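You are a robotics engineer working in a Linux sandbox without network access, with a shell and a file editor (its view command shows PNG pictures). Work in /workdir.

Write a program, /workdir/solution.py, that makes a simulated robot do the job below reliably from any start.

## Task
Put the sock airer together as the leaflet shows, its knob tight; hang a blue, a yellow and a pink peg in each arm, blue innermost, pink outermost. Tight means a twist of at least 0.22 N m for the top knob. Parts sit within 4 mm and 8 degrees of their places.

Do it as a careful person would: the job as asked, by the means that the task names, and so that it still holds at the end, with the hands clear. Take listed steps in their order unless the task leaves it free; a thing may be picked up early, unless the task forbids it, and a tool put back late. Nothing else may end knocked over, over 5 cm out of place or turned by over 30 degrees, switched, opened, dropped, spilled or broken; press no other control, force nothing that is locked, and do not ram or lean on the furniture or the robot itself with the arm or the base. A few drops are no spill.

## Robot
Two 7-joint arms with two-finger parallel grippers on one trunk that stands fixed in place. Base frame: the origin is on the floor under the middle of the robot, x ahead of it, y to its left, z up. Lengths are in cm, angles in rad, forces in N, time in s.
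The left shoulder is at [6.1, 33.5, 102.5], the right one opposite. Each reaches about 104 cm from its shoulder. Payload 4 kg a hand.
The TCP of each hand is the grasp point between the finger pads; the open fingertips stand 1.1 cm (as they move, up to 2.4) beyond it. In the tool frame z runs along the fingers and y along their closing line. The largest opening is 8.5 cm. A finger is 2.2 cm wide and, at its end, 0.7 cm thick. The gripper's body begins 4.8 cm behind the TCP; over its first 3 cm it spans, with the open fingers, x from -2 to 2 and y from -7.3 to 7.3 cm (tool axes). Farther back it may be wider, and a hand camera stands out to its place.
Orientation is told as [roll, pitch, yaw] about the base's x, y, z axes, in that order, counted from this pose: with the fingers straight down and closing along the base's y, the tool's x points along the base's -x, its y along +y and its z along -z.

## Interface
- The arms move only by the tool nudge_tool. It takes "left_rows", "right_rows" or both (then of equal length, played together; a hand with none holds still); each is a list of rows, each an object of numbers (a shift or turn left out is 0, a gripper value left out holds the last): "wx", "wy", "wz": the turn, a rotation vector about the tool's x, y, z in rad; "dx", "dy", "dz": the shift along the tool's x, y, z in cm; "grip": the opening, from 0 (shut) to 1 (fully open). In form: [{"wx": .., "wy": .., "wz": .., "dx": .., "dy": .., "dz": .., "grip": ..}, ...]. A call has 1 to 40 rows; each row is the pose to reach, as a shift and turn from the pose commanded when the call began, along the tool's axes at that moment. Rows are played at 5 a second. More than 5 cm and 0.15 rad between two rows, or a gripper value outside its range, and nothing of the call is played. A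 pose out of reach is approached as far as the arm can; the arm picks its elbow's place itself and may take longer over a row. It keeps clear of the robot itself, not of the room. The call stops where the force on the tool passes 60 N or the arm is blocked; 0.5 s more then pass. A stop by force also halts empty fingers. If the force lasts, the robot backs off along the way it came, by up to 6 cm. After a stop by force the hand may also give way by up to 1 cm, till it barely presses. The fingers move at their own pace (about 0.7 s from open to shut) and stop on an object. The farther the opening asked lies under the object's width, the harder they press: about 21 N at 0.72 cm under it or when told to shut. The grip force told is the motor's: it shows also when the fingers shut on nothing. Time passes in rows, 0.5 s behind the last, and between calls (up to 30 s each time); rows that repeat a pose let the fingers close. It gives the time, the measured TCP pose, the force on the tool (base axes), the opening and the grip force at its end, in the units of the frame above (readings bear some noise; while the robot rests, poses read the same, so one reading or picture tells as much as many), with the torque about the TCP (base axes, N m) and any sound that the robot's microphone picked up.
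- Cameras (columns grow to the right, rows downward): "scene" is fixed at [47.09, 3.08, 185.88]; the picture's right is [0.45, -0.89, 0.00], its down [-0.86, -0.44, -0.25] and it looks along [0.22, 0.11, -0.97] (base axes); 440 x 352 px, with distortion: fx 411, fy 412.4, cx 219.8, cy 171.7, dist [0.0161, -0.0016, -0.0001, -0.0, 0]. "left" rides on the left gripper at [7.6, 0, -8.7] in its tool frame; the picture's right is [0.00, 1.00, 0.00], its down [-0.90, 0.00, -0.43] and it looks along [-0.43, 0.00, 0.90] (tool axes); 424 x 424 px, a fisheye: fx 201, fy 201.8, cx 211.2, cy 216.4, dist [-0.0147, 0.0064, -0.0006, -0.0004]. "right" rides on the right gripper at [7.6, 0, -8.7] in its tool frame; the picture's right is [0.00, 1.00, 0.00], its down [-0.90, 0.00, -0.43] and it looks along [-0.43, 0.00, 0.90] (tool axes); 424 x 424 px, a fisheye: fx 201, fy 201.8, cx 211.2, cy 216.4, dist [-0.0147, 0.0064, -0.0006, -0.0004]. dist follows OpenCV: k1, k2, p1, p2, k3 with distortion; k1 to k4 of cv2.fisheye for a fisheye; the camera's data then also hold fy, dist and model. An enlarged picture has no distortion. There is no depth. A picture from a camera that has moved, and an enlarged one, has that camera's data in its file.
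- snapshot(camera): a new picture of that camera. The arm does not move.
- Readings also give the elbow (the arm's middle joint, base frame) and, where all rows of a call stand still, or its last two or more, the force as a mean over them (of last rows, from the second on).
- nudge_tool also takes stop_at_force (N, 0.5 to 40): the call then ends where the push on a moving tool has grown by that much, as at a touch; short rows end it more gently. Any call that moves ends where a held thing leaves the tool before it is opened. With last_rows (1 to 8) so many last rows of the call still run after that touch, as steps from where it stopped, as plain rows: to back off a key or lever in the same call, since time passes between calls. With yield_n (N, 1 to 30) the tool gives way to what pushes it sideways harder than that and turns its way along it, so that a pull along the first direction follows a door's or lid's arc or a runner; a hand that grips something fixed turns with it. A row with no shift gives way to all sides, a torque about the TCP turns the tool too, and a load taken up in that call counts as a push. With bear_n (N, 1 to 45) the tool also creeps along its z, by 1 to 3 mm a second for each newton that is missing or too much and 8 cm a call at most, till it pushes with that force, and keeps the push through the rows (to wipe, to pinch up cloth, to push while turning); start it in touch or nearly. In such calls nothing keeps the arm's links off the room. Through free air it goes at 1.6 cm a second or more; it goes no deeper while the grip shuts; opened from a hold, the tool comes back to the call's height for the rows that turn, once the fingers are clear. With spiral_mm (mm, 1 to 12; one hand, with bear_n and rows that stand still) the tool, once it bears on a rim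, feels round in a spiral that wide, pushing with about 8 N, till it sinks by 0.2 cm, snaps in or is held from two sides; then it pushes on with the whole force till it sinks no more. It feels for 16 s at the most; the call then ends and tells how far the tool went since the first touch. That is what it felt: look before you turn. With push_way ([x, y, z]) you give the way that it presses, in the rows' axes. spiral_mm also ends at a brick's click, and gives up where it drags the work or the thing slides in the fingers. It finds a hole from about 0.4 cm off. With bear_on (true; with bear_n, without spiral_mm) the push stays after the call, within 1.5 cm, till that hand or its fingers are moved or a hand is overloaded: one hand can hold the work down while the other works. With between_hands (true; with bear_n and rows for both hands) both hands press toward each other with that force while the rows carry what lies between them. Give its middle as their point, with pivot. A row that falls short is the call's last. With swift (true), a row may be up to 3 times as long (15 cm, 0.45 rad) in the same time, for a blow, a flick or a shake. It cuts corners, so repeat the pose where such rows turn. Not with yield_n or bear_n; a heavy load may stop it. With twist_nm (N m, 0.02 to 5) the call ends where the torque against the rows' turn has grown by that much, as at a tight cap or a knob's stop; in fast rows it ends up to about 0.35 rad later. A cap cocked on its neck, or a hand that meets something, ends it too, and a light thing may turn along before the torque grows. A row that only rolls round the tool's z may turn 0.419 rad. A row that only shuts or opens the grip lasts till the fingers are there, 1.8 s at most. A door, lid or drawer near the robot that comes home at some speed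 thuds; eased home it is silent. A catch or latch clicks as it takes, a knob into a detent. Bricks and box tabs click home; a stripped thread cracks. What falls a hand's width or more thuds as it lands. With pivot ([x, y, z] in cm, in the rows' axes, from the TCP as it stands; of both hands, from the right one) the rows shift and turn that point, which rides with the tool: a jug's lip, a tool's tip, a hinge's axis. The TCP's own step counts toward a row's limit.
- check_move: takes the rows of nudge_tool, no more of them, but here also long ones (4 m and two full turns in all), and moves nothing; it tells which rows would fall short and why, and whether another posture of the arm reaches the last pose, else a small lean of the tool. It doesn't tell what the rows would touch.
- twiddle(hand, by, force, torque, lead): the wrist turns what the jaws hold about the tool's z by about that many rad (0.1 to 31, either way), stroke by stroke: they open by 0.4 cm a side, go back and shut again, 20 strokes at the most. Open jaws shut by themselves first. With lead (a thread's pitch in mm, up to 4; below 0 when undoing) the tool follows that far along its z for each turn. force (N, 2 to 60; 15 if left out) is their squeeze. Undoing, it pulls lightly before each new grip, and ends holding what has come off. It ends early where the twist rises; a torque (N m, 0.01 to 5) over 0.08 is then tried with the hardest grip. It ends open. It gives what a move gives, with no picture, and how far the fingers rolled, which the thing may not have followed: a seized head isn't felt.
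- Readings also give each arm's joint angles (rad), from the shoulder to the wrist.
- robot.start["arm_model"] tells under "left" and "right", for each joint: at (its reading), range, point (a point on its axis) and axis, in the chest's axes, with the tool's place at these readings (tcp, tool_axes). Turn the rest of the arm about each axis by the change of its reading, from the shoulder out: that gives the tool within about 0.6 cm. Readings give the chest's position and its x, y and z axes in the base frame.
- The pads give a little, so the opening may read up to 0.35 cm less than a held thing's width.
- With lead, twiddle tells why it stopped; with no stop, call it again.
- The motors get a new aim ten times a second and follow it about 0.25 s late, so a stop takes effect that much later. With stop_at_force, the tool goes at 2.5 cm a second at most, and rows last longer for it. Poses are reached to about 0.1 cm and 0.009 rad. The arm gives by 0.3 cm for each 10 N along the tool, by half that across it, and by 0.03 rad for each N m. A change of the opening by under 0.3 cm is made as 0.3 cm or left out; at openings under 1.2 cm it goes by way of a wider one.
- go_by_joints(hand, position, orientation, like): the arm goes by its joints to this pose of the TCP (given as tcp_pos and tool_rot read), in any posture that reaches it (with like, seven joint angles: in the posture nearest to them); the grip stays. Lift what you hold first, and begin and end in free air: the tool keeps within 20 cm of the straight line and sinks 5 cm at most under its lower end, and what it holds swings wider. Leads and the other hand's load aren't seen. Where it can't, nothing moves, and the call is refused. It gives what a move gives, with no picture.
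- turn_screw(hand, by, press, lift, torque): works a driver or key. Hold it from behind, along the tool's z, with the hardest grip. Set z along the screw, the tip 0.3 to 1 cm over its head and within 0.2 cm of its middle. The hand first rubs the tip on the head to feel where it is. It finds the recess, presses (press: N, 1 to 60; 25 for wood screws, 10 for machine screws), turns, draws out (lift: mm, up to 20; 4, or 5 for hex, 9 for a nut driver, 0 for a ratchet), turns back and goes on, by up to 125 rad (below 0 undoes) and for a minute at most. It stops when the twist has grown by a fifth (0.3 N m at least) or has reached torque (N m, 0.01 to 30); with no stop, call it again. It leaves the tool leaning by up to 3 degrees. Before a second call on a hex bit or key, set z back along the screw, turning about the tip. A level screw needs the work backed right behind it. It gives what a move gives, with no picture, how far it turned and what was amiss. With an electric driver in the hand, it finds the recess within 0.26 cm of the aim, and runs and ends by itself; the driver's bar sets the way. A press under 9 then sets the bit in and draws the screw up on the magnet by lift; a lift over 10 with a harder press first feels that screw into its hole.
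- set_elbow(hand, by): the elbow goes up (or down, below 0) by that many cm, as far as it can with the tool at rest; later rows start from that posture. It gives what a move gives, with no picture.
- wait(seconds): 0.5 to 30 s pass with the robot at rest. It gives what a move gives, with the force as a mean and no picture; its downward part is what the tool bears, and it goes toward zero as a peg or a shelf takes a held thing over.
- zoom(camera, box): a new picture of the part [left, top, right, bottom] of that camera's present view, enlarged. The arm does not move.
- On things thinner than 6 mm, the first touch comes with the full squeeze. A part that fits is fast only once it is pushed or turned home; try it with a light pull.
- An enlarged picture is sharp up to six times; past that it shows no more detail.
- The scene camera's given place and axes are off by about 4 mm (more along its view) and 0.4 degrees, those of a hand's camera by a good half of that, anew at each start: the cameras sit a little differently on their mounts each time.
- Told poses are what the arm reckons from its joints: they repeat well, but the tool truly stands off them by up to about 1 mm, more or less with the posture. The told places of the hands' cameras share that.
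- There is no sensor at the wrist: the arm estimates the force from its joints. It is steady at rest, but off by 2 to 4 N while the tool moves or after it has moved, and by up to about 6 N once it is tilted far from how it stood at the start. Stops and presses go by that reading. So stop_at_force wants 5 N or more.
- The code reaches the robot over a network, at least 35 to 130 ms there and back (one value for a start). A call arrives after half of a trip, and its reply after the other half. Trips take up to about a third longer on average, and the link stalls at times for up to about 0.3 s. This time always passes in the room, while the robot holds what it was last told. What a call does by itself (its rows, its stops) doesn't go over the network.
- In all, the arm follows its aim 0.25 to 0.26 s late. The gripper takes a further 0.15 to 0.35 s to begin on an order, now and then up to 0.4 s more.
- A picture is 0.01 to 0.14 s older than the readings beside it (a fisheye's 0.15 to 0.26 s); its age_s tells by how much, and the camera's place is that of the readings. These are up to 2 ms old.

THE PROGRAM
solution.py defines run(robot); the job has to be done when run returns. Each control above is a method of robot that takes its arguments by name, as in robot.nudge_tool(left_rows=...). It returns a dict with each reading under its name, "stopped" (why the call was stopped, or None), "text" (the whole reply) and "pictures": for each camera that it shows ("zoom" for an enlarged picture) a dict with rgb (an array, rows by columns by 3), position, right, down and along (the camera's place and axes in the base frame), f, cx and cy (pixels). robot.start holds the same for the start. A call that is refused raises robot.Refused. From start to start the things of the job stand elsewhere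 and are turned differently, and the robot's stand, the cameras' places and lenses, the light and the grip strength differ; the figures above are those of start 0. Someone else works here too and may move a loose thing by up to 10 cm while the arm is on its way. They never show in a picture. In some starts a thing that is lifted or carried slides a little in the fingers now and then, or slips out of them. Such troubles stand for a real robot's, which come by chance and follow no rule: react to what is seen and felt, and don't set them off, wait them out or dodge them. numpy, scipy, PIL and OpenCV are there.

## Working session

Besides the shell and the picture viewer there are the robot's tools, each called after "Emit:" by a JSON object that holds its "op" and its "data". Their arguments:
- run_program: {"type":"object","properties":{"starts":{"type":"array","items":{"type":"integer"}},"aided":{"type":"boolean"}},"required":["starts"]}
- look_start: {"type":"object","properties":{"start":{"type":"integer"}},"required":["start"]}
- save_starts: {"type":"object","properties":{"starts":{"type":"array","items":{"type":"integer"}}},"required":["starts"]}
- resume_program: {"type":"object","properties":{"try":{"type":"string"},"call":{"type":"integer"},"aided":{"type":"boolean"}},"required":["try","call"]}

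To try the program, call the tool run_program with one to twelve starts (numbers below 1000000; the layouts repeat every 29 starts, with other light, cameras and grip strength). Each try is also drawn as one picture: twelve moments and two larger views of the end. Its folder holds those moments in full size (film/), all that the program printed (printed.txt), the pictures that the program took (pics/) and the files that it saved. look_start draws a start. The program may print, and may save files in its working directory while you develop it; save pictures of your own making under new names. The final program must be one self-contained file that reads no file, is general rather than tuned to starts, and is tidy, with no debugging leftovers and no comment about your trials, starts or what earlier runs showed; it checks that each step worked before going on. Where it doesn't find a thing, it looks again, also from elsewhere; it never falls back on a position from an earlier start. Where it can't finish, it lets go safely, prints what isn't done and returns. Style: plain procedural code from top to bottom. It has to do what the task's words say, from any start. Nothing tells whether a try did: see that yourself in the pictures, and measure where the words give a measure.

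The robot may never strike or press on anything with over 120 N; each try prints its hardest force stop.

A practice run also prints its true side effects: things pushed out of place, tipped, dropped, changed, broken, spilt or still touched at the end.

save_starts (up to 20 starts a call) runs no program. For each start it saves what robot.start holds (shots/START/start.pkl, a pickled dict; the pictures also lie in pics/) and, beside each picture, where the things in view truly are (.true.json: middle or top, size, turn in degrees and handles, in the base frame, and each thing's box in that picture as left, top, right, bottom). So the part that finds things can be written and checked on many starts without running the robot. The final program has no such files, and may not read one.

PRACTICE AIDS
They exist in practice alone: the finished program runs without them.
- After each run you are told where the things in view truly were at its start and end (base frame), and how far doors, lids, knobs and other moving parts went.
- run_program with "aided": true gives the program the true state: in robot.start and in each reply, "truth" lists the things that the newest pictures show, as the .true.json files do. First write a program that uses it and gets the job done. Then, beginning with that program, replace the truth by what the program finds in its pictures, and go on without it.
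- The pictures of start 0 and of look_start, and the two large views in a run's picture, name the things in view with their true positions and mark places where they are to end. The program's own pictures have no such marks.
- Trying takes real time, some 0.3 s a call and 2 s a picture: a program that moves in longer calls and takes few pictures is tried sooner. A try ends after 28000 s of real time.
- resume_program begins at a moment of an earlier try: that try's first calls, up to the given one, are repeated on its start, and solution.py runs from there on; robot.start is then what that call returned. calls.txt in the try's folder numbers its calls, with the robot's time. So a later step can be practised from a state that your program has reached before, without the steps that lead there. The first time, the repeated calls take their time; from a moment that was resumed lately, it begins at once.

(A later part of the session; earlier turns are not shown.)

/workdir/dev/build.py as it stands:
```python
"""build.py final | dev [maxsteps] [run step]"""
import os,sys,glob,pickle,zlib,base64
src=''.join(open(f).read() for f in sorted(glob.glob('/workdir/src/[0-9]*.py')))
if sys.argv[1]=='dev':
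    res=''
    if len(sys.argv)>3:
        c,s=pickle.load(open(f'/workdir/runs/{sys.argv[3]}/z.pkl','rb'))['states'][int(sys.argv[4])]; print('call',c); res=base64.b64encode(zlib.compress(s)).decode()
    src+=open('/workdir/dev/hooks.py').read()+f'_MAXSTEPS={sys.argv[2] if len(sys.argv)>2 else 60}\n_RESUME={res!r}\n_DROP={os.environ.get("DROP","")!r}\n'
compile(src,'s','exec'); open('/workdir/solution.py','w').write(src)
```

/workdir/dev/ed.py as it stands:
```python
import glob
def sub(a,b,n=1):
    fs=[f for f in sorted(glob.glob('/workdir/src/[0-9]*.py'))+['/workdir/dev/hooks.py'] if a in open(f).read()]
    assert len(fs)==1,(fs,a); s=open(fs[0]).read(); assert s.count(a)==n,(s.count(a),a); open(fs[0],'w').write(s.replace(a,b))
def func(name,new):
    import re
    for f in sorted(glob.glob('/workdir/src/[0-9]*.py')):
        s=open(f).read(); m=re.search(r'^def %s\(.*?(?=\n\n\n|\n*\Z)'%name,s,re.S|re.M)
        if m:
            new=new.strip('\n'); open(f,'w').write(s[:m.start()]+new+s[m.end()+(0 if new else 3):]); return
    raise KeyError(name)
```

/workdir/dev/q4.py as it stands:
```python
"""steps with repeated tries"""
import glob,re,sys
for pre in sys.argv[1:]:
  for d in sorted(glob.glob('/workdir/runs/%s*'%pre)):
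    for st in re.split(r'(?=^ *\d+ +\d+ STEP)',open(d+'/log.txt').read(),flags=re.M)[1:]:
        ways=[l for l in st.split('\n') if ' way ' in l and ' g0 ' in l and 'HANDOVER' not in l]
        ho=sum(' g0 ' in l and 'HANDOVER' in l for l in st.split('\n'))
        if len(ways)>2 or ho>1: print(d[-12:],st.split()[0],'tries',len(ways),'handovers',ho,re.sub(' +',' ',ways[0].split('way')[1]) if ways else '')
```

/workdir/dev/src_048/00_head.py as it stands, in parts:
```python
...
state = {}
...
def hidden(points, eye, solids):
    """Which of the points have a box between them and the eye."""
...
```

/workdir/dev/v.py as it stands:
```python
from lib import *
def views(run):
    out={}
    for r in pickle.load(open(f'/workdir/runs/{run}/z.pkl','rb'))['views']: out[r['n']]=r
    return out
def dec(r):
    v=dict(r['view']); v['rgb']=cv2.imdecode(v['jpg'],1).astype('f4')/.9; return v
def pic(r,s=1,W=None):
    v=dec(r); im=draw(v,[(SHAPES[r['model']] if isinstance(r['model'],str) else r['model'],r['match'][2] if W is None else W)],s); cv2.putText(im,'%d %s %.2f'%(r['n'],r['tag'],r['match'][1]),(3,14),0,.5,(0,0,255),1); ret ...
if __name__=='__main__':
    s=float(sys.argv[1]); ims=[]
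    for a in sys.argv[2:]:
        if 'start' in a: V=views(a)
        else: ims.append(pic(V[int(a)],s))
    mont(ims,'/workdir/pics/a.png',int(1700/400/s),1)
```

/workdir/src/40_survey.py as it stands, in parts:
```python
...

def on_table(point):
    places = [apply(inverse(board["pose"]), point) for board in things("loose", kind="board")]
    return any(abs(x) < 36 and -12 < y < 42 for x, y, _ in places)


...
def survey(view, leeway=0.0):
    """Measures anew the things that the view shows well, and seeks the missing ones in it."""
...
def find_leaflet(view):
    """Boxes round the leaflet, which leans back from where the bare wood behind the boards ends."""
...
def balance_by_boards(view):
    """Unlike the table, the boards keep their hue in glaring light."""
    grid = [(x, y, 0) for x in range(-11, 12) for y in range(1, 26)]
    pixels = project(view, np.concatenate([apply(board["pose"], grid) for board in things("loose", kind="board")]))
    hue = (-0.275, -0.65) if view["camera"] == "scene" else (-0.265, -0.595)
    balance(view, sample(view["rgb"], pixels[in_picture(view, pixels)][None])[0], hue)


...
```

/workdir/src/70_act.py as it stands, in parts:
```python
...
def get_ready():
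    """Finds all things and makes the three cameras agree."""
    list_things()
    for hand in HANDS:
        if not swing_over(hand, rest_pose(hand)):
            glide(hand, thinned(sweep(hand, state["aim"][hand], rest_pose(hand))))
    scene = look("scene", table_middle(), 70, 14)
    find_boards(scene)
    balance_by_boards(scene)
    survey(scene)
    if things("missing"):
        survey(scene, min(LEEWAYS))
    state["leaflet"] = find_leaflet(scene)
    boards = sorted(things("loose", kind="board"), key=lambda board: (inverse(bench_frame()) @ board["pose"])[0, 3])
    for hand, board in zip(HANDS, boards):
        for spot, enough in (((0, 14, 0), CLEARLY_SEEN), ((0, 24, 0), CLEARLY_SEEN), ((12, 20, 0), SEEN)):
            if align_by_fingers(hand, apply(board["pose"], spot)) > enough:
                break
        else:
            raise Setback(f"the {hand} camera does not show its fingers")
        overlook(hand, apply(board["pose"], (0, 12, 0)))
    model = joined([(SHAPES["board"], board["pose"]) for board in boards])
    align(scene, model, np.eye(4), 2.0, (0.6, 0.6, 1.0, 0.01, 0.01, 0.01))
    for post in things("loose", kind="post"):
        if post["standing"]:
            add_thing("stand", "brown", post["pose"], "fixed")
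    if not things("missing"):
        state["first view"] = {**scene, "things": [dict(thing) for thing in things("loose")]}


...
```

```bash
cd /workdir; cat > /tmp/e.py <<'E'
import sys; sys.path.insert(0,'dev')
from ed import *
sub('''def on_table(point):
''','''def on_table(point):
    """Whether a point lies near the boards, and short of the leaflet with its pictures of the parts."""
''')
sub('''    return any(abs(x) < 36 and -12 < y < 42 for x, y, _ in places)
''','''    near = any(abs(x) < 36 and -12 < y < 42 for x, y, _ in places)
    return near and not hidden(point[None], point + Z, state["leaflet"])[0]
''')
sub('''    balance_by_boards(scene)
    survey(scene)
''','''    balance_by_boards(scene)
    state["leaflet"] = find_leaflet(scene)
    survey(scene)
''')
E
python /tmp/e.py; python dev/build.py final; OMP_NUM_THREADS=1 OPENBLAS_NUM_THREADS=1 python /tmp/d.py; for r in 317 318 322; do echo == $r; grep -n "PRINT\|left the tool\|SHORT" runs/049_start$r/log.txt | cut -c1-260; done
```

```text
0 [63.48  9.85 73.9 ] 2.0 q0.39 e1.5 [63.95 12.55 73.94] 4.0
0 [61.86 18.62 73.9 ] 6.3 q0.40 e1.5 [64.41 12.19 73.33] 4.0
0 [73.36 48.33 73.9 ] 5.9 q0.77 e19.7 [72.99 48.05 76.03] 4.0
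0 [73.06 54.42 73.9 ] 7.0 q0.77 e19.6 [72.99 48.05 76.03] 4.0
0.06 [ 74.41 -49.97  73.9 ] 3.4 q0.26 e-4.5 [ 74.73 -54.67  73.57] 4.0
0.06 [ 81.93 -53.45  73.9 ] 2.7 q0.23 e-4.9 [ 85.95 -54.9   73.33] 4.0
0.06 [61.78 10.94 73.9 ] 2.0 q0.37 e1.5 [63.62 11.59 73.43] 4.0
0.06 [61.88 18.07 73.9 ] 5.8 q0.33 e1.9 [61.84 12.18 91.06] 4.0
0.06 [47.66 62.75 73.9 ] 3.9 q0.21 e-5.9 [49.26 62.18 74.24] 4.0
0.06 [73.36 48.38 73.9 ] 5.8 q0.83 e22.3 [72.99 48.05 76.04] 4.0
0.06 [73.02 54.43 73.9 ] 6.9 q0.83 e22.3 [72.99 48.05 76.04] 4.0
-0.05 [63.53  8.91 73.9 ] 2.0 q0.27 e-0.8 [63.58 11.73 73.33] 4.0
-0.05 [61.84 18.97 73.9 ] 6.7 q0.32 e-0.7 [60.72 12.95 93.37] 4.0
== 317
18:  65    129 PRINT Trying again: the post is not where it was.
160: 285    499 PRINT Trying again: the right hand did not get hold of the arm.
287: 519   1033   ! nudge_tool right stopped in row 9 (right hand): the held thing left the tool; the commanded pose is now the measured one None  [36.08, -59.91, 87.65] F [2.3, -0.6, -0.5] M [0.02, 0.26, 0.13]
288: 519   1033 PRINT Trying again: the blue peg left the right hand.
445: 757   1407   ! nudge_tool right stopped in row 7 (right hand): the held thing left the tool; the commanded pose is now the measured one thud  [75.06, -19.93, 99.75] F [2.1, 0.5, -0.3] M [0.06, 0.18, -0.01]
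446: 757   1407 PRINT Trying again: the yellow peg left the right hand.
604: 993   1762 PRINT The sock airer is complete.
== 318
114: 211    394   ! nudge_tool left stopped in row 7 (left hand): the held thing left the tool; the commanded pose is now the measured one None  [79.14, 36.24, 79.72] F [-1.2, -0.9, -0.3] M [0.11, -0.22, -0.11]
115: 211    394 PRINT Trying again: the arm left the left hand.
129: 256    454   ! nudge_tool left stopped in row 5 (left hand): the held thing left the tool; the commanded pose is now the measured one None  [75.7, 39.82, 93.86] F [-0.8, 0.1, -0.2] M [-0.06, -0.25, 0.02]
130: 256    454 PRINT Trying again: the arm left the left hand.
143: 303    514 PRINT Trying again: the hub is not in its place.
152: 348    584 PRINT Trying again: the arm is not where it was.
255: 562   1100   ! nudge_tool left stopped in row 14 (left hand): the held thing left the tool; the commanded pose is now the measured one thud  [70.26, 24.17, 98.33] F [-1.6, 0.6, 0.5] M [-0.08, -0.17, -0.18]
256: 562   1100 PRINT Trying again: the blue peg left the left hand.
557: 985   1813 PRINT The sock airer is complete.
== 322
174: 271    492   ! nudge_tool right stopped in row 15 (right hand): the held thing left the tool; the commanded pose is now the measured one thud  [56.0, -57.04, 92.18] F [0.9, -0.2, -0.2] M [0.08, 0.16, -0.07]
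175: 271    492 PRINT Trying again: the knob left the right hand.
313: 510   1006   ! nudge_tool right stopped in row 9 (right hand): the held thing left the tool; the commanded pose is now the measured one None  [28.0, -67.03, 88.02] F [-0.2, -1.3, 0.3] M [0.02, 0.09, -0.07]
314: 510   1006 PRINT Trying again: the yellow peg left the right hand.
393: 631   1183   SHORT right [ 25.86 -77.05 112.  ] [ 25.86 -77.45 106.29] angle 0.03 [-1.52  0.89 -0.71  0.7   0.14  2.05 -0.45] [68.39  2.05  0.85  0.23] clock: 1182.9 left_tcp_pos: [39.5, 51.62, 106.54] left_tool_rot: [-0.002, 0.002, -2.644] left_force: [0
397: 635   1187 PRINT Trying again: the right hand did not get where it was sent.
557: 870   1542 PRINT The sock airer is complete.
```

```bash
cd /workdir; dev/lg 049_start318 256 420 170 | grep -v "moved in" | head -42; echo; dev/lg 049_start322 622 670 200 | grep -v "moved in" | head -22
```

```text
 256 454 ! row 5 the held thing left the tool; the commanded pose is now the measured one None [75.7, 39.82, 93.86] F [-0.8, 0.1, -0.2] M [-0.06, -0.25, 0.02]
 256 454 PRINT Trying again: the arm left the left hand.
 286 463 survey s55 scene cpu 16 missing []
 286 463 STEP 7 arm 2 real 1021 cpu 144
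 286 463 way arm right cost 7.1 g72 at [-6.87 0. 1.73] z [0.87 0. -0.5] y [0. 1. 0.] hold 1.7
 291 493 v56 loose right q0.34 e-0.0 arm#20 [91.29 -24.72 73.12] y51.2 t17.3
 295 501 press None left [-0.01 0.02 0.04] F [1.9 -1.9 0.9] 
 296 501 v57 loose right q0.16 e-2.8 arm#20 [91.08 -24.43 73.13] y54.2 t17.1
 299 505 v58 load right q0.75 e5.4 arm#20 [90.88 -24.5 75.23] y51.0 t16.8
 300 505 v59 tenon right q0.76 e6.5 arm#20 [90.88 -24.5 75.23] y51.0 t16.7
 300 505 rolled by -0.1
 300 505 way arm right cost 2.7 g0 at [-6.99 -0.01 1.85] z [0.86 -0. -0.51] y [-0. 1. -0.] hold 2.9
 303 514 v60 host right q0.26 e2.8 hub#4 [67. 13. 88.8] y-178.0 t0.1
 303 514 PRINT Trying again: the hub is not in its place.
 307 534 press None left [0.12 0.05 1.11] F [-2.5 1.9 0.6] off seat [26.78 -34.61 -15.91]
 338 546 survey s61 scene cpu 16 missing []
 338 546 STEP 8 arm 2 real 1163 cpu 167
 338 546 way arm right cost 5.5 g346 at [-4.77 0. 1.17] z [0.71 0. -0.71] y [0. 1. 0.] hold 0.3
 344 577 v62 loose right q0.00 e-inf arm#20 [93.05 -14.12 74.43] y-29.6 t2.4
 344 577 way arm right cost 6.7 g78 at [-6.57 0. 2.02] z [0.71 0. -0.71] y [0. 1. 0.] hold 2.0
 348 584 v63 loose right q0.00 e-inf arm#20 [93.05 -14.12 74.43] y-29.6 t2.4
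 348 584 PRINT Trying again: the arm is not where it was.
 379 600 survey s64 scene cpu 16 missing []
 379 600 STEP 9 arm 2 real 1255 cpu 194
 379 600 way arm right cost 5.5 g346 at [-4.77 0. 1.17] z [0.71 0. -0.71] y [0. 1. 0.] hold 0.3
 386 632 v65 loose right q0.00 e-inf arm#20 [93.07 -14.12 74.4] y-29.5 t2.4
 386 632 way arm right cost 7.0 g205 at [-6.07 0. 1.73] z [0.87 0. -0.5] y [-0. -1. -0.] hold 1.7
 390 646 v66 loose right q0.83 e18.4 arm#20 [93.13 -14.23 73.01] y-30.3 t13.2
 390 646 way arm right cost 7.4 g73 at [-6.87 0. 1.73] z [0.87 0. -0.5] y [-0. -1. -0.] hold 1.7
 393 650 v67 loose right q0.84 e21.1 arm#20 [93.11 -14.21 73.03] y-30.2 t13.5
 395 656 press None left [-0.01 -0.01 -0.04] F [-3.1 0.5 0.2] 
 396 656 v68 loose right q0.82 e21.4 arm#20 [93.12 -14.2 73.02] y-30.4 t13.4
 399 661 v69 load right q0.70 e16.3 arm#20 [93.13 -14.19 75.21] y-30.3 t13.4
 400 661 v70 tenon right q0.39 e1.1 arm#20 [93.16 -14.22 75.21] y-30.3 t13.6
 400 661 rolled by -1.8
 400 661 way arm right cost 4.3 g0 at [-6.95 -0.06 1.76] z [0.86 0.01 -0.5] y [0. -1. -0.03] hold 2.0
 403 671 v71 host right q0.67 e9.7 hub#4 [67.04 12.1 88.8] y-177.6 t0.1
 404 671 v72 load right q0.72 e17.4 arm#20 [66.76 20.17 95.03] y91.8 t0.1
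 408 679 press None left [0.03 -0.03 -0.] F [3.1 -0.1 0.5] off seat [0.04 0.01 1.19]
 409 679 v73 load right q0.71 e16.7 arm#20 [66.75 20.14 90.45] y92.4 t0.0
 411 684 press None left [0.09 0.13 1.15] F [2.9 -0.4 0.4] off seat [0.11 0.18 -0.02]
 412 684 v74 load right q0.75 e17.7 arm#20 [66.84 20.29 88.98] y92.4 t2.6

 622 1167 press None left [0. 0.04 1.74] F [-1.2 1.6 4.7] off seat [-0.06 0.12 -0.09]
 623 1167 v158 load right q0.47 e1.1 yellow peg#11 [50.6 -35.24 89.] y133.5 t0.5
 626 1170 v159 host right q0.81 e17.8 arm#20 [51.9 -36.61 89.3] y132.9 t0.2
 627 1170 v160 seated right q0.73 e2.9 yellow peg#11 [50.73 -35.36 89.13] y133.4 t0.6
 627 1170 rise 0.02
 627 1170 STEP 17 yellow peg 1 real 2268 cpu 191
 627 1170 way yellow peg right cost 4.9 g1 at [-1.7 0. 0.84] z [0.87 0. -0.5] y [-0. -1. -0.] hold 0.5
 630 1178 v161 loose right q0.64 e3.2 yellow peg#9 [26.95 -72.65 73.6] y7.1 t85.1
 630 1178 way yellow peg right cost 11.6 g23 at [0. 1.37 1.43] z [0. -0.71 -0.71] y [-1. -0. -0.] hold 2.1
 630 1178 route right n [3, 11, 3] room 2.5 (2.5 2.5) strain [0.0, inf, inf] cpu 0.1
 630 1178 route right n [34, 11, 35] room 2.5 (2.5 2.5) strain [inf, inf, inf] cpu 0.1
 631 1183 SHORT right [25.86 -77.05 112.] [25.86 -77.45 106.29] angle 0.03 [-1.52 0.89 -0.71 0.7 0.14 2.05 -0.45] [68.39 2.05 0.85 0.23] clock: 1182.9 left_tcp_pos: [39.5, 51.62, 106.54] left_tool_rot
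 632 1183 REFUSED go_by_joints the robot refused: it found no way there; nothing moved
 633 1186 ! go_by_joints right None None [31.22, -61.96, 112.53] F [1.7, -1.2, 0.4] M [0.1, 0.26, -0.18]
 635 1187 REFUSED go_by_joints the robot refused: it found no way there; nothing moved
 635 1187 PRINT Trying again: the right hand did not get where it was sent.
 663 1191 survey s162 scene cpu 13 missing []
 663 1191 STEP 18 yellow peg 1 real 2316 cpu 206
 663 1191 way yellow peg right cost 9.1 g16 at [1.7 0. 0.84] z [-0.87 0. -0.5] y [0. 1. 0.] hold 0.5
 666 1212 v163 loose right q0.63 e3.2 yellow peg#9 [26.93 -72.63 73.59] y-172.8 t85.3
 666 1212 way yellow peg right cost 12.7 HANDOVER g60 at [0. -1.99 -0.1] z [0. 0.97 -0.26] y [1. 0. 0.] hold 1.1
 670 1217 v164 loose right q0.71 e4.8 yellow peg#9 [26.95 -72.47 73.54] y-172.6 t86.3
```

```bash
cd /workdir/dev; python v.py 0.8 049_start318 60 62 63 65 66
```

```text
(no output)
```

View /workdir/pics/a.png

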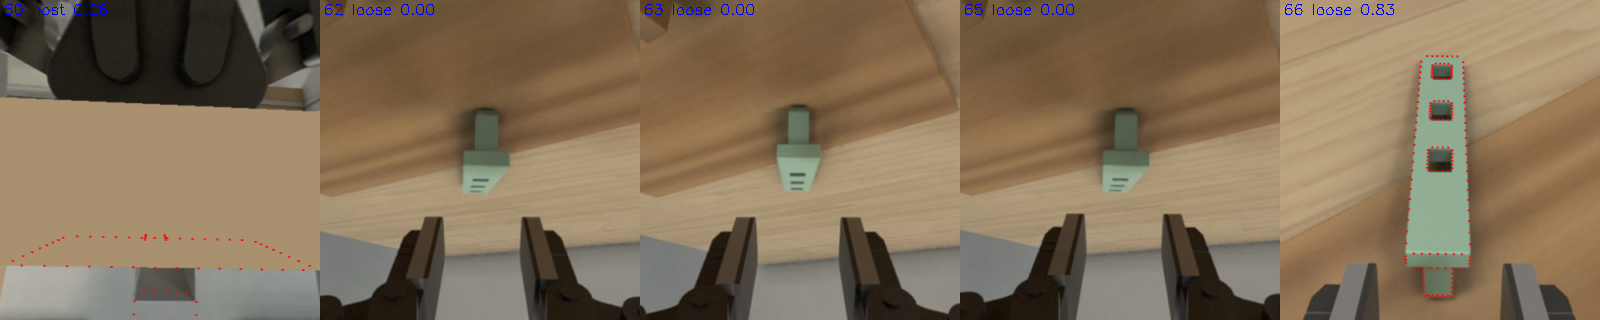

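```bash
cd /workdir; python dev/build.py dev; cp -r src dev/src_052
```

```text
(no output)
```

Emit:
{"op": "run_program", "data": {"starts": [315,323,324,325,326,327,328,329,330,331,332,333]}}

```text
start 315: the program ran to its end; ended at 1351 s after 719 calls; force stops 0; side effects: none; picture: runs/052_start315/film.png
truly, at the start (base frame, cm): airer foot middle [68.8, 15.5, 74.6], turned 45.0 degrees; square post middle [80.6, 44.1, 81.8], turned -89.0 degrees; square hub middle [80.8, -7.5, 74.0], turned -80.0 degrees; slotted arm middle [64.9, 36.2, 73.0], turned -81.0 degrees; slotted arm middle [70.8, 51.8, 74.7], turned -89.0 degrees; slotted arm middle [65.3, -16.7, 74.1], turned -63.0 degrees; slotted arm middle [73.1, -19.5, 74.5], turned 98.0 degrees; pink airer peg middle [57.8, 59.4, 75.9], turned -89.0 degrees; blue airer peg middle [57.8, 55.2, 75.9], turned -89.0 degrees; yellow airer peg middle [57.9, 51.0, 75.9], turned -89.0 degrees; yellow airer peg middle [57.9, 46.8, 75.9], turned -89.0 degrees; pink airer peg middle [57.9, 42.6, 75.9], turned -89.0 degrees; blue airer peg middle [58.0, 38.4, 75.9], turned -89.0 degrees; yellow airer peg middle [58.1, -3.0, 75.9], turned -90.0 degrees; pink airer peg middle [58.1, -7.2, 75.9], turned -90.0 degrees; blue airer peg middle [58.1, -11.4, 75.9], turned -90.0 degrees
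truly, at the end (base frame, cm): airer foot middle [68.8, 15.5, 74.6], turned 45.0 degrees; square post middle [68.8, 15.5, 83.1], turned -135.0 degrees; square hub middle [68.8, 15.5, 88.8], turned -45.0 degrees; slotted arm middle [74.5, 21.1, 89.3], turned 44.0 degrees; slotted arm middle [63.2, 21.2, 89.3], turned 134.0 degrees; slotted arm middle [74.5, 9.8, 89.3], turned -45.0 degrees; slotted arm middle [63.1, 9.8, 89.3], turned -135.0 degrees; pink airer peg middle [59.7, 24.9, 89.1], turned 135.0 degrees; blue airer peg middle [64.5, 11.1, 89.1], turned -135.0 degrees; yellow airer peg middle [62.0, 8.6, 89.1], turned -135.0 degrees; yellow airer peg middle [75.7, 22.3, 89.1], turned 44.0 degrees; pink airer peg middle [78.3, 24.7, 89.2], turned 45.0 degrees; blue airer peg middle [64.5, 19.9, 89.1], turned 134.0 degrees; yellow airer peg middle [62.0, 22.4, 89.1], turned -46.0 degrees; pink airer peg middle [59.5, 6.1, 89.1], turned 45.0 degrees; blue airer peg middle [73.2, 11.1, 89.1], turned -45.0 degrees
The sock airer is complete.

start 323: the program ran to its end; ended at 1363 s after 714 calls; force stops 0; side effects: none; picture: runs/052_start323/film.png
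truly, at the start (base frame, cm): airer foot middle [71.8, 9.8, 74.6], turned -2.0 degrees; square post middle [79.1, 36.9, 81.8], turned -99.0 degrees; square hub middle [81.6, -12.8, 74.0], turned -80.0 degrees; slotted arm middle [64.9, 32.0, 73.4], turned -2.0 degrees; slotted arm middle [67.6, 46.2, 74.7], turned 126.0 degrees; slotted arm middle [66.4, -16.0, 74.7], turned -90.0 degrees; slotted arm middle [71.9, -16.1, 74.7], turned -90.0 degrees; pink airer peg middle [59.2, 55.8, 75.9], turned -99.0 degrees; blue airer peg middle [58.6, 51.7, 75.9], turned -99.0 degrees; yellow airer peg middle [57.9, 47.6, 75.9], turned -99.0 degrees; yellow airer peg middle [57.2, 43.4, 75.9], turned -99.0 degrees; pink airer peg middle [56.5, 39.3, 75.9], turned -99.0 degrees; blue airer peg middle [55.8, 35.1, 75.9], turned -99.0 degrees; yellow airer peg middle [58.9, -8.3, 75.9], turned -90.0 degrees; pink airer peg middle [58.9, -12.5, 75.9], turned -90.0 degrees; blue airer peg middle [58.9, -16.7, 75.9], turned -90.0 degrees
truly, at the end (base frame, cm): airer foot middle [63.4, 13.0, 74.6], turned -5.0 degrees; square post middle [63.4, 13.0, 83.2], turned -95.0 degrees; square hub middle [63.4, 13.0, 88.8], turned -96.0 degrees; slotted arm middle [71.4, 12.1, 89.3], turned -6.0 degrees; slotted arm middle [55.5, 13.9, 89.3], turned 174.0 degrees; slotted arm middle [62.7, 5.0, 89.3], turned -95.0 degrees; slotted arm middle [64.4, 21.0, 89.3], turned 83.0 degrees; pink airer peg middle [50.3, 14.4, 89.2], turned 173.0 degrees; blue airer peg middle [57.3, 13.7, 89.1], turned 174.0 degrees; yellow airer peg middle [73.1, 11.9, 89.1], turned 173.0 degrees; yellow airer peg middle [64.6, 22.6, 89.1], turned 84.0 degrees; pink airer peg middle [65.0, 26.1, 89.1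], turned -97.0 degrees; blue airer peg middle [64.2, 19.2, 89.1], turned 83.0 degrees; yellow airer peg middle [53.8, 14.1, 89.1], turned -6.0 degrees; pink airer peg middle [62.3, -0.2, 89.2], turned -95.0 degrees; blue airer peg middle [69.6, 12.3, 89.1], turned -7.0 degrees
The sock airer is complete.

start 324: the program ran to its end; ended at 1402 s after 749 calls; force stops 0; side effects: none; picture: runs/052_start324/film.png
truly, at the start (base frame, cm): airer foot middle [68.2, 9.6, 74.6], turned -88.0 degrees; square post middle [80.3, 36.9, 81.8], turned -101.0 degrees; square hub middle [79.7, -11.5, 74.0], turned 179.0 degrees; slotted arm middle [67.2, 31.5, 72.9], turned 130.0 degrees; slotted arm middle [66.0, 51.6, 74.7], turned -94.0 degrees; slotted arm middle [64.5, -20.9, 74.6], turned 79.0 degrees; slotted arm middle [71.2, -22.9, 73.9], turned -97.0 degrees; pink airer peg middle [60.9, 56.4, 75.9], turned -101.0 degrees; blue airer peg middle [60.1, 52.2, 75.9], turned -101.0 degrees; yellow airer peg middle [59.3, 48.1, 75.9], turned -101.0 degrees; yellow airer peg middle [58.5, 44.0, 75.9], turned -101.0 degrees; pink airer peg middle [57.7, 39.9, 75.9], turned -101.0 degrees; blue airer peg middle [57.0, 35.7, 75.9], turned -101.0 degrees; yellow airer peg middle [58.1, -8.0, 75.9], turned -90.0 degrees; pink airer peg middle [58.1, -12.2, 75.9], turned -90.0 degrees; blue airer peg middle [58.1, -16.4, 75.9], turned -90.0 degrees
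truly, at the end (base frame, cm): airer foot middle [61.6, 13.3, 74.6], turned -97.0 degrees; square post middle [61.6, 13.3, 83.2], turned -97.0 degrees; square hub middle [61.6, 13.3, 88.8], turned -98.0 degrees; slotted arm middle [53.7, 14.5, 89.3], turned 172.0 degrees; slotted arm middle [62.9, 21.3, 89.3], turned 81.0 degrees; slotted arm middle [69.6, 12.2, 89.3], turned -8.0 degrees; slotted arm middle [60.6, 5.4, 89.3], turned -97.0 degrees; pink airer peg middle [63.7, 26.4, 89.1], turned -99.0 degrees; blue airer peg middle [62.6, 19.4, 89.1], turned 82.0 degrees; yellow airer peg middle [71.3, 11.9, 89.1], turned 172.0 degrees; yellow airer peg middle [52.1, 14.7, 89.1], turned 172.0 degrees; pink airer peg middle [48.6, 15.2, 89.1], turned 172.0 degrees; blue airer peg middle [55.5, 14.2, 89.1], turned 171.0 degrees; yellow airer peg middle [63.2, 22.9, 89.1], turned -99.0 degrees; pink airer peg middle [74.7, 11.4, 89.1], turned -9.0 degrees; blue airer peg middle [67.8, 12.4, 89.1], turned -8.0 degrees
Trying again: the foot is not where it was.
The sock airer is complete.

start 325: the program ran to its end; ended at 1242 s after 668 calls; force stops 0; side effects: none; picture: runs/052_start325/film.png
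truly, at the start (base frame, cm): airer foot middle [49.3, 54.0, 74.6], turned 78.0 degrees; square post middle [33.0, 82.5, 81.8], turned -40.0 degrees; square hub middle [79.0, 28.6, 74.0], turned -94.0 degrees; slotted arm middle [30.3, 67.4, 73.4], turned -128.0 degrees; slotted arm middle [11.6, 84.8, 72.9], turned 38.0 degrees; slotted arm middle [61.0, 27.4, 74.7], turned 125.0 degrees; slotted arm middle [63.9, 34.5, 74.7], turned -43.0 degrees; pink airer peg middle [6.5, 75.2, 75.9], turned -40.0 degrees; blue airer peg middle [9.7, 72.5, 75.9], turned -40.0 degrees; yellow airer peg middle [12.9, 69.8, 75.9], turned -40.0 degrees; yellow airer peg middle [16.1, 67.0, 75.9], turned -40.0 degrees; pink airer peg middle [19.3, 64.3, 75.9], turned -40.0 degrees; blue airer peg middle [22.5, 61.6, 75.9], turned -40.0 degrees; yellow airer peg middle [49.4, 30.1, 75.9], turned -43.0 degrees; pink airer peg middle [52.5, 27.3, 75.9], turned -43.0 degrees; blue airer peg middle [55.6, 24.4, 75.9], turned -43.0 degrees
truly, at the end (base frame, cm): airer foot middle [45.8, 56.9, 74.6], turned 78.0 degrees; square post middle [45.8, 56.9, 83.2], turned -102.0 degrees; square hub middle [45.8, 56.9, 88.8], turned -103.0 degrees; slotted arm middle [44.0, 49.1, 89.3], turned -103.0 degrees; slotted arm middle [47.7, 64.7, 89.3], turned 76.0 degrees; slotted arm middle [38.0, 58.8, 89.3], turned 166.0 degrees; slotted arm middle [53.7, 55.1, 89.3], turned -13.0 degrees; pink airer peg middle [58.7, 54.0, 89.1], turned 167.0 degrees; blue airer peg middle [47.3, 62.9, 89.1], turned -104.0 degrees; yellow airer peg middle [43.6, 47.5, 89.1], turned -103.0 degrees; yellow airer peg middle [36.4, 59.3, 89.1], turned 166.0 degrees; pink airer peg middle [33.0, 60.1, 89.2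], turned 166.0 degrees; blue airer peg middle [51.9, 55.5, 89.1], turned 167.0 degrees; yellow airer peg middle [55.3, 54.7, 89.1], turned -13.0 degrees; pink airer peg middle [49.0, 69.8, 89.2], turned 76.0 degrees; blue airer peg middle [39.8, 58.4, 89.1], turned -14.0 degrees
The sock airer is complete.

start 326: the program ran to its end; ended at 1371 s after 714 calls; force stops 0; side effects: none; picture: runs/052_start326/film.png
truly, at the start (base frame, cm): airer foot middle [72.7, 15.2, 74.6], turned -69.0 degrees; square post middle [80.2, 44.8, 81.8], turned -91.0 degrees; square hub middle [79.0, -5.4, 74.0], turned -76.0 degrees; slotted arm middle [70.2, 43.0, 73.4], turned -141.0 degrees; slotted arm middle [74.2, 60.5, 72.9], turned -62.0 degrees; slotted arm middle [81.3, -22.5, 72.9], turned -173.0 degrees; slotted arm middle [65.8, -16.2, 74.6], turned 45.0 degrees; pink airer peg middle [57.7, 60.5, 75.9], turned -91.0 degrees; blue airer peg middle [57.6, 56.3, 75.9], turned -91.0 degrees; yellow airer peg middle [57.6, 52.1, 75.9], turned -91.0 degrees; yellow airer peg middle [57.5, 47.9, 75.9], turned -91.0 degrees; pink airer peg middle [57.5, 43.7, 75.9], turned -91.0 degrees; blue airer peg middle [57.4, 39.5, 75.9], turned -91.0 degrees; yellow airer peg middle [56.0, -2.7, 75.9], turned -86.0 degrees; pink airer peg middle [56.3, -6.8, 75.9], turned -86.0 degrees; blue airer peg middle [56.6, -11.0, 75.9], turned -86.0 degrees
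truly, at the end (base frame, cm): airer foot middle [68.1, 20.9, 74.6], turned -58.0 degrees; square post middle [68.1, 20.9, 83.1], turned -58.0 degrees; square hub middle [68.1, 21.0, 88.8], turned -59.0 degrees; slotted arm middle [64.0, 27.9, 89.3], turned 121.0 degrees; slotted arm middle [75.0, 24.9, 89.3], turned 29.0 degrees; slotted arm middle [61.2, 16.8, 89.3], turned -149.0 degrees; slotted arm middle [72.2, 14.1, 89.3], turned -59.0 degrees; pink airer peg middle [56.8, 14.1, 89.1], turned -149.0 degrees; blue airer peg middle [62.8, 17.7, 89.1], turned -150.0 degrees; yellow airer peg middle [59.8, 15.9, 89.1], turned -149.0 degrees; yellow airer peg middle [63.2, 29.3, 89.1], turned 120.0 degrees; pink airer peg middle [74.9, 9.6, 89.1], turned -60.0 degrees; blue airer peg middle [65.0, 26.3, 89.1], turned 121.0 degrees; yellow airer peg middle [76.5, 25.7, 89.1], turned 30.0 degrees; pink airer peg middle [61.4, 32.3, 89.1], turned -59.0 degrees; blue airer peg middle [73.4, 24.0, 89.1], turned 30.0 degrees
The sock airer is complete.

start 327: the program ran to its end; ended at 1413 s after 743 calls; force stops 0; side effects: none; picture: runs/052_start327/film.png
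truly, at the start (base frame, cm): airer foot middle [72.3, 11.8, 74.6], turned 129.0 degrees; square post middle [80.2, 41.7, 81.8], turned -86.0 degrees; square hub middle [74.8, -31.0, 74.0], turned 16.0 degrees; slotted arm middle [69.5, 40.3, 74.3], turned 169.0 degrees; slotted arm middle [70.0, 32.2, 73.0], turned -142.0 degrees; slotted arm middle [64.4, -21.0, 74.0], turned -92.0 degrees; slotted arm middle [83.5, -16.6, 72.9], turned 178.0 degrees; pink airer peg middle [56.5, 55.6, 75.9], turned -86.0 degrees; blue airer peg middle [56.7, 51.4, 75.9], turned -86.0 degrees; yellow airer peg middle [57.0, 47.2, 75.9], turned -86.0 degrees; yellow airer peg middle [57.3, 43.0, 75.9], turned -86.0 degrees; pink airer peg middle [57.6, 38.8, 75.9], turned -86.0 degrees; blue airer peg middle [57.9, 34.6, 75.9], turned -86.0 degrees; yellow airer peg middle [60.1, -8.5, 75.9], turned -92.0 degrees; pink airer peg middle [60.0, -12.7, 75.9], turned -92.0 degrees; blue airer peg middle [59.9, -16.9, 75.9], turned -92.0 degrees
truly, at the end (base frame, cm): airer foot middle [61.9, 13.2, 74.6], turned 91.0 degrees; square post middle [61.9, 13.3, 83.1], turned -89.0 degrees; square hub middle [61.9, 13.2, 88.8], turned 0.0 degrees; slotted arm middle [61.9, 21.3, 89.3], turned 90.0 degrees; slotted arm middle [53.8, 13.2, 89.3], turned -180.0 degrees; slotted arm middle [69.9, 13.2, 89.3], turned 0.0 degrees; slotted arm middle [62.0, 5.2, 89.3], turned -89.0 degrees; pink airer peg middle [61.9, 26.5, 89.1], turned 90.0 degrees; blue airer peg middle [55.6, 13.2, 89.4], turned -180.0 degrees; yellow airer peg middle [71.6, 13.2, 89.1], turned 180.0 degrees; yellow airer peg middle [61.9, 23.0, 89.1], turned 90.0 degrees; pink airer peg middle [48.7, 13.2, 89.1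], turned 180.0 degrees; blue airer peg middle [61.9, 19.5, 89.1], turned -90.0 degrees; yellow airer peg middle [52.1, 13.2, 89.4], turned 0.0 degrees; pink airer peg middle [75.1, 13.2, 89.1], turned 0.0 degrees; blue airer peg middle [68.1, 13.2, 89.1], turned 0.0 degrees
The sock airer is complete.

start 328: the program ran to its end; ended at 1348 s after 734 calls; force stops 0; side effects: none; picture: runs/052_start328/film.png
truly, at the start (base frame, cm): airer foot middle [75.5, 13.1, 74.6], turned 148.0 degrees; square post middle [80.2, 39.6, 81.8], turned -88.0 degrees; square hub middle [77.3, -10.9, 74.0], turned 101.0 degrees; slotted arm middle [65.9, 39.3, 74.6], turned 87.0 degrees; slotted arm middle [66.9, 54.9, 72.9], turned -150.0 degrees; slotted arm middle [63.4, -26.7, 72.9], turned 85.0 degrees; slotted arm middle [79.8, -16.4, 73.4], turned 2.0 degrees; pink airer peg middle [56.9, 54.2, 75.9], turned -88.0 degrees; blue airer peg middle [57.1, 50.0, 75.9], turned -88.0 degrees; yellow airer peg middle [57.2, 45.8, 75.9], turned -88.0 degrees; yellow airer peg middle [57.4, 41.6, 75.9], turned -88.0 degrees; pink airer peg middle [57.6, 37.4, 75.9], turned -88.0 degrees; blue airer peg middle [57.7, 33.2, 75.9], turned -88.0 degrees; yellow airer peg middle [57.4, -8.2, 75.9], turned -88.0 degrees; pink airer peg middle [57.6, -12.4, 75.9], turned -88.0 degrees; blue airer peg middle [57.7, -16.6, 75.9], turned -88.0 degrees
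truly, at the end (base frame, cm): airer foot middle [62.8, 12.9, 74.6], turned -178.0 degrees; square post middle [62.8, 13.0, 83.1], turned -88.0 degrees; square hub middle [62.8, 13.0, 88.8], turned 91.0 degrees; slotted arm middle [63.0, 4.9, 89.3], turned -88.0 degrees; slotted arm middle [54.8, 12.8, 89.3], turned -179.0 degrees; slotted arm middle [62.8, 21.0, 89.3], turned 90.0 degrees; slotted arm middle [70.8, 13.0, 89.3], turned 1.0 degrees; pink airer peg middle [49.6, 12.7, 89.1], turned -180.0 degrees; blue airer peg middle [62.8, 19.1, 89.1], turned 90.0 degrees; yellow airer peg middle [72.5, 13.0, 89.1], turned -180.0 degrees; yellow airer peg middle [53.1, 12.7, 89.1], turned -179.0 degrees; pink airer peg middle [62.7, 26.2, 89.1], turned 90.0 degrees; blue airer peg middle [56.6, 12.8, 89.1], turned 1.0 degrees; yellow airer peg middle [62.8, 22.7, 89.1], turned -90.0 degrees; pink airer peg middle [76.0, 13.0, 89.1], turned 1.0 degrees; blue airer peg middle [69.0, 13.0, 89.1], turned 0.0 degrees
The sock airer is complete.

start 329: the program ran to its end; ended at 1375 s after 730 calls; force stops 0; side effects: none; picture: runs/052_start329/film.png
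truly, at the start (base frame, cm): airer foot middle [73.9, 13.0, 74.6], turned 106.0 degrees; square post middle [79.3, 39.6, 81.8], turned -88.0 degrees; square hub middle [80.0, -11.3, 74.0], turned -78.0 degrees; slotted arm middle [70.2, 46.1, 74.0], turned 46.0 degrees; slotted arm middle [68.0, 30.6, 72.9], turned 26.0 degrees; slotted arm middle [64.5, -26.6, 72.9], turned 115.0 degrees; slotted arm middle [70.5, -14.9, 74.7], turned -88.0 degrees; pink airer peg middle [56.1, 54.3, 75.9], turned -88.0 degrees; blue airer peg middle [56.2, 50.1, 75.9], turned -88.0 degrees; yellow airer peg middle [56.4, 45.9, 75.9], turned -88.0 degrees; yellow airer peg middle [56.5, 41.7, 75.9], turned -88.0 degrees; pink airer peg middle [56.7, 37.5, 75.9], turned -88.0 degrees; blue airer peg middle [56.8, 33.3, 75.9], turned -88.0 degrees; yellow airer peg middle [57.2, -7.7, 75.9], turned -88.0 degrees; pink airer peg middle [57.3, -11.9, 75.9], turned -88.0 degrees; blue airer peg middle [57.5, -16.1, 75.9], turned -88.0 degrees
truly, at the end (base frame, cm): airer foot middle [62.3, 13.1, 74.6], turned 92.0 degrees; square post middle [62.3, 13.1, 83.2], turned -88.0 degrees; square hub middle [62.2, 13.1, 88.8], turned -89.0 degrees; slotted arm middle [54.2, 13.0, 89.3], turned -179.0 degrees; slotted arm middle [62.3, 21.1, 89.3], turned 90.0 degrees; slotted arm middle [70.3, 13.1, 89.3], turned 0.0 degrees; slotted arm middle [62.5, 5.1, 89.3], turned -88.0 degrees; pink airer peg middle [62.3, 26.3, 89.1], turned 90.0 degrees; blue airer peg middle [62.3, 19.2, 89.1], turned 90.0 degrees; yellow airer peg middle [72.0, 13.1, 89.1], turned -179.0 degrees; yellow airer peg middle [52.6, 12.9, 89.1], turned 180.0 degrees; pink airer peg middle [49.1, 12.9, 89.1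], turned -179.0 degrees; blue airer peg middle [56.1, 13.0, 89.1], turned 1.0 degrees; yellow airer peg middle [62.3, 22.8, 89.1], turned -90.0 degrees; pink airer peg middle [75.5, 13.2, 89.2], turned 0.0 degrees; blue airer peg middle [68.4, 13.1, 89.1], turned 1.0 degrees
The sock airer is complete.

start 330: the program ran to its end; ended at 1349 s after 708 calls; force stops 0; side effects: none; picture: runs/052_start330/film.png
truly, at the start (base frame, cm): airer foot middle [74.1, 7.6, 74.6], turned -128.0 degrees; square post middle [82.2, 37.4, 81.8], turned -93.0 degrees; square hub middle [70.6, -32.2, 73.9], turned 121.0 degrees; slotted arm middle [55.1, 29.4, 72.5], turned -87.0 degrees; slotted arm middle [73.6, 39.9, 74.2], turned -67.0 degrees; slotted arm middle [63.5, -15.8, 74.7], turned -90.0 degrees; slotted arm middle [69.0, -15.8, 74.7], turned -90.0 degrees; pink airer peg middle [60.4, 54.2, 75.9], turned -93.0 degrees; blue airer peg middle [60.2, 50.0, 75.9], turned -93.0 degrees; yellow airer peg middle [59.9, 45.8, 75.9], turned -93.0 degrees; yellow airer peg middle [59.7, 41.6, 75.9], turned -93.0 degrees; pink airer peg middle [59.4, 37.4, 75.9], turned -93.0 degrees; blue airer peg middle [59.2, 33.2, 75.9], turned -93.0 degrees; yellow airer peg middle [56.0, -8.1, 75.9], turned -90.0 degrees; pink airer peg middle [56.0, -12.3, 75.9], turned -90.0 degrees; blue airer peg middle [56.0, -16.5, 75.9], turned -90.0 degrees
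truly, at the end (base frame, cm): airer foot middle [63.5, 12.5, 74.6], turned -92.0 degrees; square post middle [63.5, 12.5, 83.1], turned -92.0 degrees; square hub middle [63.5, 12.5, 88.8], turned -93.0 degrees; slotted arm middle [63.1, 4.5, 89.3], turned -93.0 degrees; slotted arm middle [55.5, 12.9, 89.3], turned 178.0 degrees; slotted arm middle [71.5, 12.1, 89.3], turned -3.0 degrees; slotted arm middle [63.9, 20.5, 89.3], turned 87.0 degrees; pink airer peg middle [50.3, 13.1, 89.1], turned 177.0 degrees; blue airer peg middle [63.9, 18.7, 89.1], turned 87.0 degrees; yellow airer peg middle [73.2, 12.0, 89.1], turned 177.0 degrees; yellow airer peg middle [64.1, 22.2, 89.1], turned 87.0 degrees; pink airer peg middle [64.2, 25.8, 89.1], turned 87.0 degrees; blue airer peg middle [57.3, 12.8, 89.1], turned 177.0 degrees; yellow airer peg middle [53.8, 12.9, 89.1], turned -2.0 degrees; pink airer peg middle [62.8, -0.7, 89.4], turned 86.0 degrees; blue airer peg middle [69.7, 12.2, 89.1], turned -3.0 degrees
The sock airer is complete.

start 331: the program ran to its end; ended at 1341 s after 713 calls; force stops 0; side effects: none; picture: runs/052_start331/film.png
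truly, at the start (base frame, cm): airer foot middle [65.8, 9.7, 74.6], turned -58.0 degrees; square post middle [83.4, 37.8, 81.8], turned -94.0 degrees; square hub middle [79.5, -31.2, 74.0], turned 83.0 degrees; slotted arm middle [80.2, 54.6, 72.9], turned -50.0 degrees; slotted arm middle [73.8, 29.7, 73.0], turned -119.0 degrees; slotted arm middle [85.7, -13.6, 73.0], turned 15.0 degrees; slotted arm middle [64.6, -21.9, 74.6], turned 94.0 degrees; pink airer peg middle [61.9, 55.0, 75.9], turned -94.0 degrees; blue airer peg middle [61.6, 50.8, 75.9], turned -94.0 degrees; yellow airer peg middle [61.2, 46.6, 75.9], turned -94.0 degrees; yellow airer peg middle [60.9, 42.4, 75.9], turned -94.0 degrees; pink airer peg middle [60.6, 38.2, 75.9], turned -94.0 degrees; blue airer peg middle [60.3, 34.0, 75.9], turned -94.0 degrees; yellow airer peg middle [57.6, -7.0, 75.9], turned -93.0 degrees; pink airer peg middle [57.4, -11.2, 75.9], turned -93.0 degrees; blue airer peg middle [57.2, -15.4, 75.9], turned -93.0 degrees
truly, at the end (base frame, cm): airer foot middle [62.1, 13.4, 74.6], turned -93.0 degrees; square post middle [62.1, 13.4, 83.1], turned -93.0 degrees; square hub middle [62.1, 13.4, 88.8], turned 86.0 degrees; slotted arm middle [61.7, 5.3, 89.3], turned -93.0 degrees; slotted arm middle [54.1, 13.9, 89.3], turned 176.0 degrees; slotted arm middle [70.1, 12.8, 89.3], turned -4.0 degrees; slotted arm middle [62.7, 21.4, 89.3], turned 86.0 degrees; pink airer peg middle [63.1, 26.5, 89.1], turned 85.0 degrees; blue airer peg middle [56.0, 13.8, 89.1], turned 175.0 degrees; yellow airer peg middle [71.8, 12.6, 89.1], turned 176.0 degrees; yellow airer peg middle [62.9, 23.1, 89.1], turned 86.0 degrees; pink airer peg middle [49.0, 14.2, 89.1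], turned 176.0 degrees; blue airer peg middle [62.6, 19.6, 89.1], turned 86.0 degrees; yellow airer peg middle [52.4, 14.0, 89.1], turned 176.0 degrees; pink airer peg middle [75.3, 12.4, 89.2], turned -4.0 degrees; blue airer peg middle [68.3, 12.9, 89.2], turned -4.0 degrees
The sock airer is complete.

start 332: the program ran to its end; ended at 1329 s after 704 calls; force stops 0; side effects: none; picture: runs/052_start332/film.png
truly, at the start (base frame, cm): airer foot middle [76.4, 11.4, 74.6], turned -24.0 degrees; square post middle [82.0, 43.6, 81.8], turned -89.0 degrees; square hub middle [80.8, -7.5, 74.0], turned -80.0 degrees; slotted arm middle [72.3, 55.4, 74.7], turned 141.0 degrees; slotted arm middle [73.9, 34.0, 73.0], turned -114.0 degrees; slotted arm middle [64.3, -17.9, 73.9], turned -111.0 degrees; slotted arm middle [76.2, -12.1, 74.3], turned -92.0 degrees; pink airer peg middle [59.2, 58.9, 75.9], turned -89.0 degrees; blue airer peg middle [59.2, 54.7, 75.9], turned -89.0 degrees; yellow airer peg middle [59.3, 50.5, 75.9], turned -89.0 degrees; yellow airer peg middle [59.3, 46.3, 75.9], turned -89.0 degrees; pink airer peg middle [59.4, 42.1, 75.9], turned -89.0 degrees; blue airer peg middle [59.4, 37.9, 75.9], turned -89.0 degrees; yellow airer peg middle [58.1, -3.0, 75.9], turned -90.0 degrees; pink airer peg middle [58.1, -7.2, 75.9], turned -90.0 degrees; blue airer peg middle [58.1, -11.4, 75.9], turned -90.0 degrees
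truly, at the end (base frame, cm): airer foot middle [67.9, 17.3, 74.6], turned -60.0 degrees; square post middle [67.9, 17.3, 83.2], turned -60.0 degrees; square hub middle [67.8, 17.3, 88.8], turned -61.0 degrees; slotted arm middle [64.1, 24.4, 89.3], turned 118.0 degrees; slotted arm middle [60.8, 13.4, 89.3], turned -151.0 degrees; slotted arm middle [74.9, 21.1, 89.3], turned 28.0 degrees; slotted arm middle [71.7, 10.2, 89.3], turned -62.0 degrees; pink airer peg middle [61.6, 29.0, 89.1], turned 118.0 degrees; blue airer peg middle [64.9, 22.7, 89.1], turned 118.0 degrees; yellow airer peg middle [63.3, 25.9, 89.1], turned 118.0 degrees; yellow airer peg middle [72.4, 8.7, 89.1], turned -62.0 degrees; pink airer peg middle [74.1, 5.6, 89.1], turned -63.0 degrees; blue airer peg middle [62.4, 14.3, 89.1], turned -152.0 degrees; yellow airer peg middle [59.4, 12.6, 89.1], turned 28.0 degrees; pink airer peg middle [56.3, 11.0, 89.1], turned 28.0 degrees; blue airer peg middle [73.4, 20.2, 89.1], turned 28.0 degrees
The sock airer is complete.

start 333: the program ran to its end; ended at 1481 s after 796 calls; force stops 0; side effects: none; picture: runs/052_start333/film.png
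truly, at the start (base frame, cm): airer foot middle [73.0, 19.8, 74.6], turned 18.0 degrees; square post middle [89.8, 51.4, 81.8], turned -81.0 degrees; square hub middle [85.9, -1.2, 74.0], turned -161.0 degrees; slotted arm middle [78.7, 41.0, 73.0], turned -64.0 degrees; slotted arm middle [78.9, 65.6, 74.2], turned -95.0 degrees; slotted arm middle [70.6, -5.7, 74.7], turned -90.0 degrees; slotted arm middle [85.0, -12.7, 73.4], turned -8.0 degrees; pink airer peg middle [64.9, 63.2, 75.9], turned -81.0 degrees; blue airer peg middle [65.6, 59.0, 75.9], turned -81.0 degrees; yellow airer peg middle [66.2, 54.9, 75.9], turned -81.0 degrees; yellow airer peg middle [66.9, 50.7, 75.9], turned -81.0 degrees; pink airer peg middle [67.6, 46.6, 75.9], turned -81.0 degrees; blue airer peg middle [68.2, 42.4, 75.9], turned -81.0 degrees; yellow airer peg middle [63.1, 2.0, 75.9], turned -90.0 degrees; pink airer peg middle [63.1, -2.2, 75.9], turned -90.0 degrees; blue airer peg middle [63.1, -6.4, 75.9], turned -90.0 degrees
truly, at the end (base frame, cm): airer foot middle [67.9, 22.4, 74.6], turned 18.0 degrees; square post middle [67.9, 22.4, 83.2], turned -71.0 degrees; square hub middle [67.9, 22.4, 88.8], turned -163.0 degrees; slotted arm middle [75.6, 24.8, 89.3], turned 17.0 degrees; slotted arm middle [65.6, 30.1, 89.3], turned 107.0 degrees; slotted arm middle [70.3, 14.8, 89.3], turned -73.0 degrees; slotted arm middle [60.3, 19.9, 89.3], turned -162.0 degrees; pink airer peg middle [64.1, 35.1, 89.1], turned 108.0 degrees; blue airer peg middle [66.2, 28.3, 89.1], turned 106.0 degrees; yellow airer peg middle [58.7, 19.4, 89.1], turned -162.0 degrees; yellow airer peg middle [65.1, 31.7, 89.1], turned 107.0 degrees; pink airer peg middle [55.4, 18.3, 89.2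], turned -162.0 degrees; blue airer peg middle [62.1, 20.5, 89.1], turned 18.0 degrees; yellow airer peg middle [77.2, 25.3, 89.1], turned 17.0 degrees; pink airer peg middle [71.9, 9.8, 89.2], turned -73.0 degrees; blue airer peg middle [73.9, 24.3, 89.1], turned 17.0 degrees
Trying again: the arm is not where it was.
The sock airer is complete.
```

```bash
cd /workdir; rm -rf runs/052*/pics; grep -H "rise\|TAMP" runs/052_*/log.txt | awk '($(NF-1)=="TAMP") || $NF>0.17' | cut -c10- | tr -s ' ' | tr '\n' ';'; echo; python dev/q4.py 052 | cut -c1-200
```

```text
start315/log.txt: 274 479 rise 0.67;start315/log.txt: 290 572 rise 0.36;start315/log.txt: 574 1115 rise 0.18;start323/log.txt: 98 174 rise 0.20;start323/log.txt: 277 488 rise 0.71;start323/log.txt: 295 585 rise 0.39;start324/log.txt: 317 554 rise 0.71;start324/log.txt: 333 649 rise 0.40;start324/log.txt: 622 1194 rise 0.20;start324/log.txt: 713 1335 rise 0.19;start324/log.txt: 747 1393 rise 0.28;start325/log.txt: 272 453 rise 0.68;start325/log.txt: 290 553 rise 0.35;start326/log.txt: 306 561 rise 0.69;start326/log.txt: 322 655 rise 0.35;start327/log.txt: 321 580 rise 0.66;start327/log.txt: 339 677 rise 0.34;start327/log.txt: 560 1106 rise 0.19;start328/log.txt: 101 179 rise 0.22;start328/log.txt: 299 495 rise 0.76;start328/log.txt: 317 593 rise 0.40;start329/log.txt: 98 176 rise 0.20;start329/log.txt: 278 490 rise 0.73;start329/log.txt: 296 590 rise 0.34;start329/log.txt: 728 1367 rise 0.26;start330/log.txt: 96 172 rise 0.27;start330/log.txt: 271 478 rise 0.76;start330/log.txt: 289 577 rise 0.40;start330/log.txt: 626 1206 rise 0.19;start330/log.txt: 674 1282 rise 0.31;start330/log.txt: 706 1341 rise 0.36;start331/log.txt: 283 492 rise 0.67;start331/log.txt: 301 589 rise 0.35;start332/log.txt: 298 528 rise 0.71;start332/log.txt: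 315 623 rise 0.40;start333/log.txt: 362 654 rise 0.68;start333/log.txt: 380 751 rise 0.31;start333/log.txt: 794 1472 rise 0.26;
052_start333 224 tries 1 handovers 2  arm left cost 2.5 g0 at [-3.86 -0. 1.27] z [ 0.26 -0. -0.97] y [ 0. 1. -0.] hold 0.3
```

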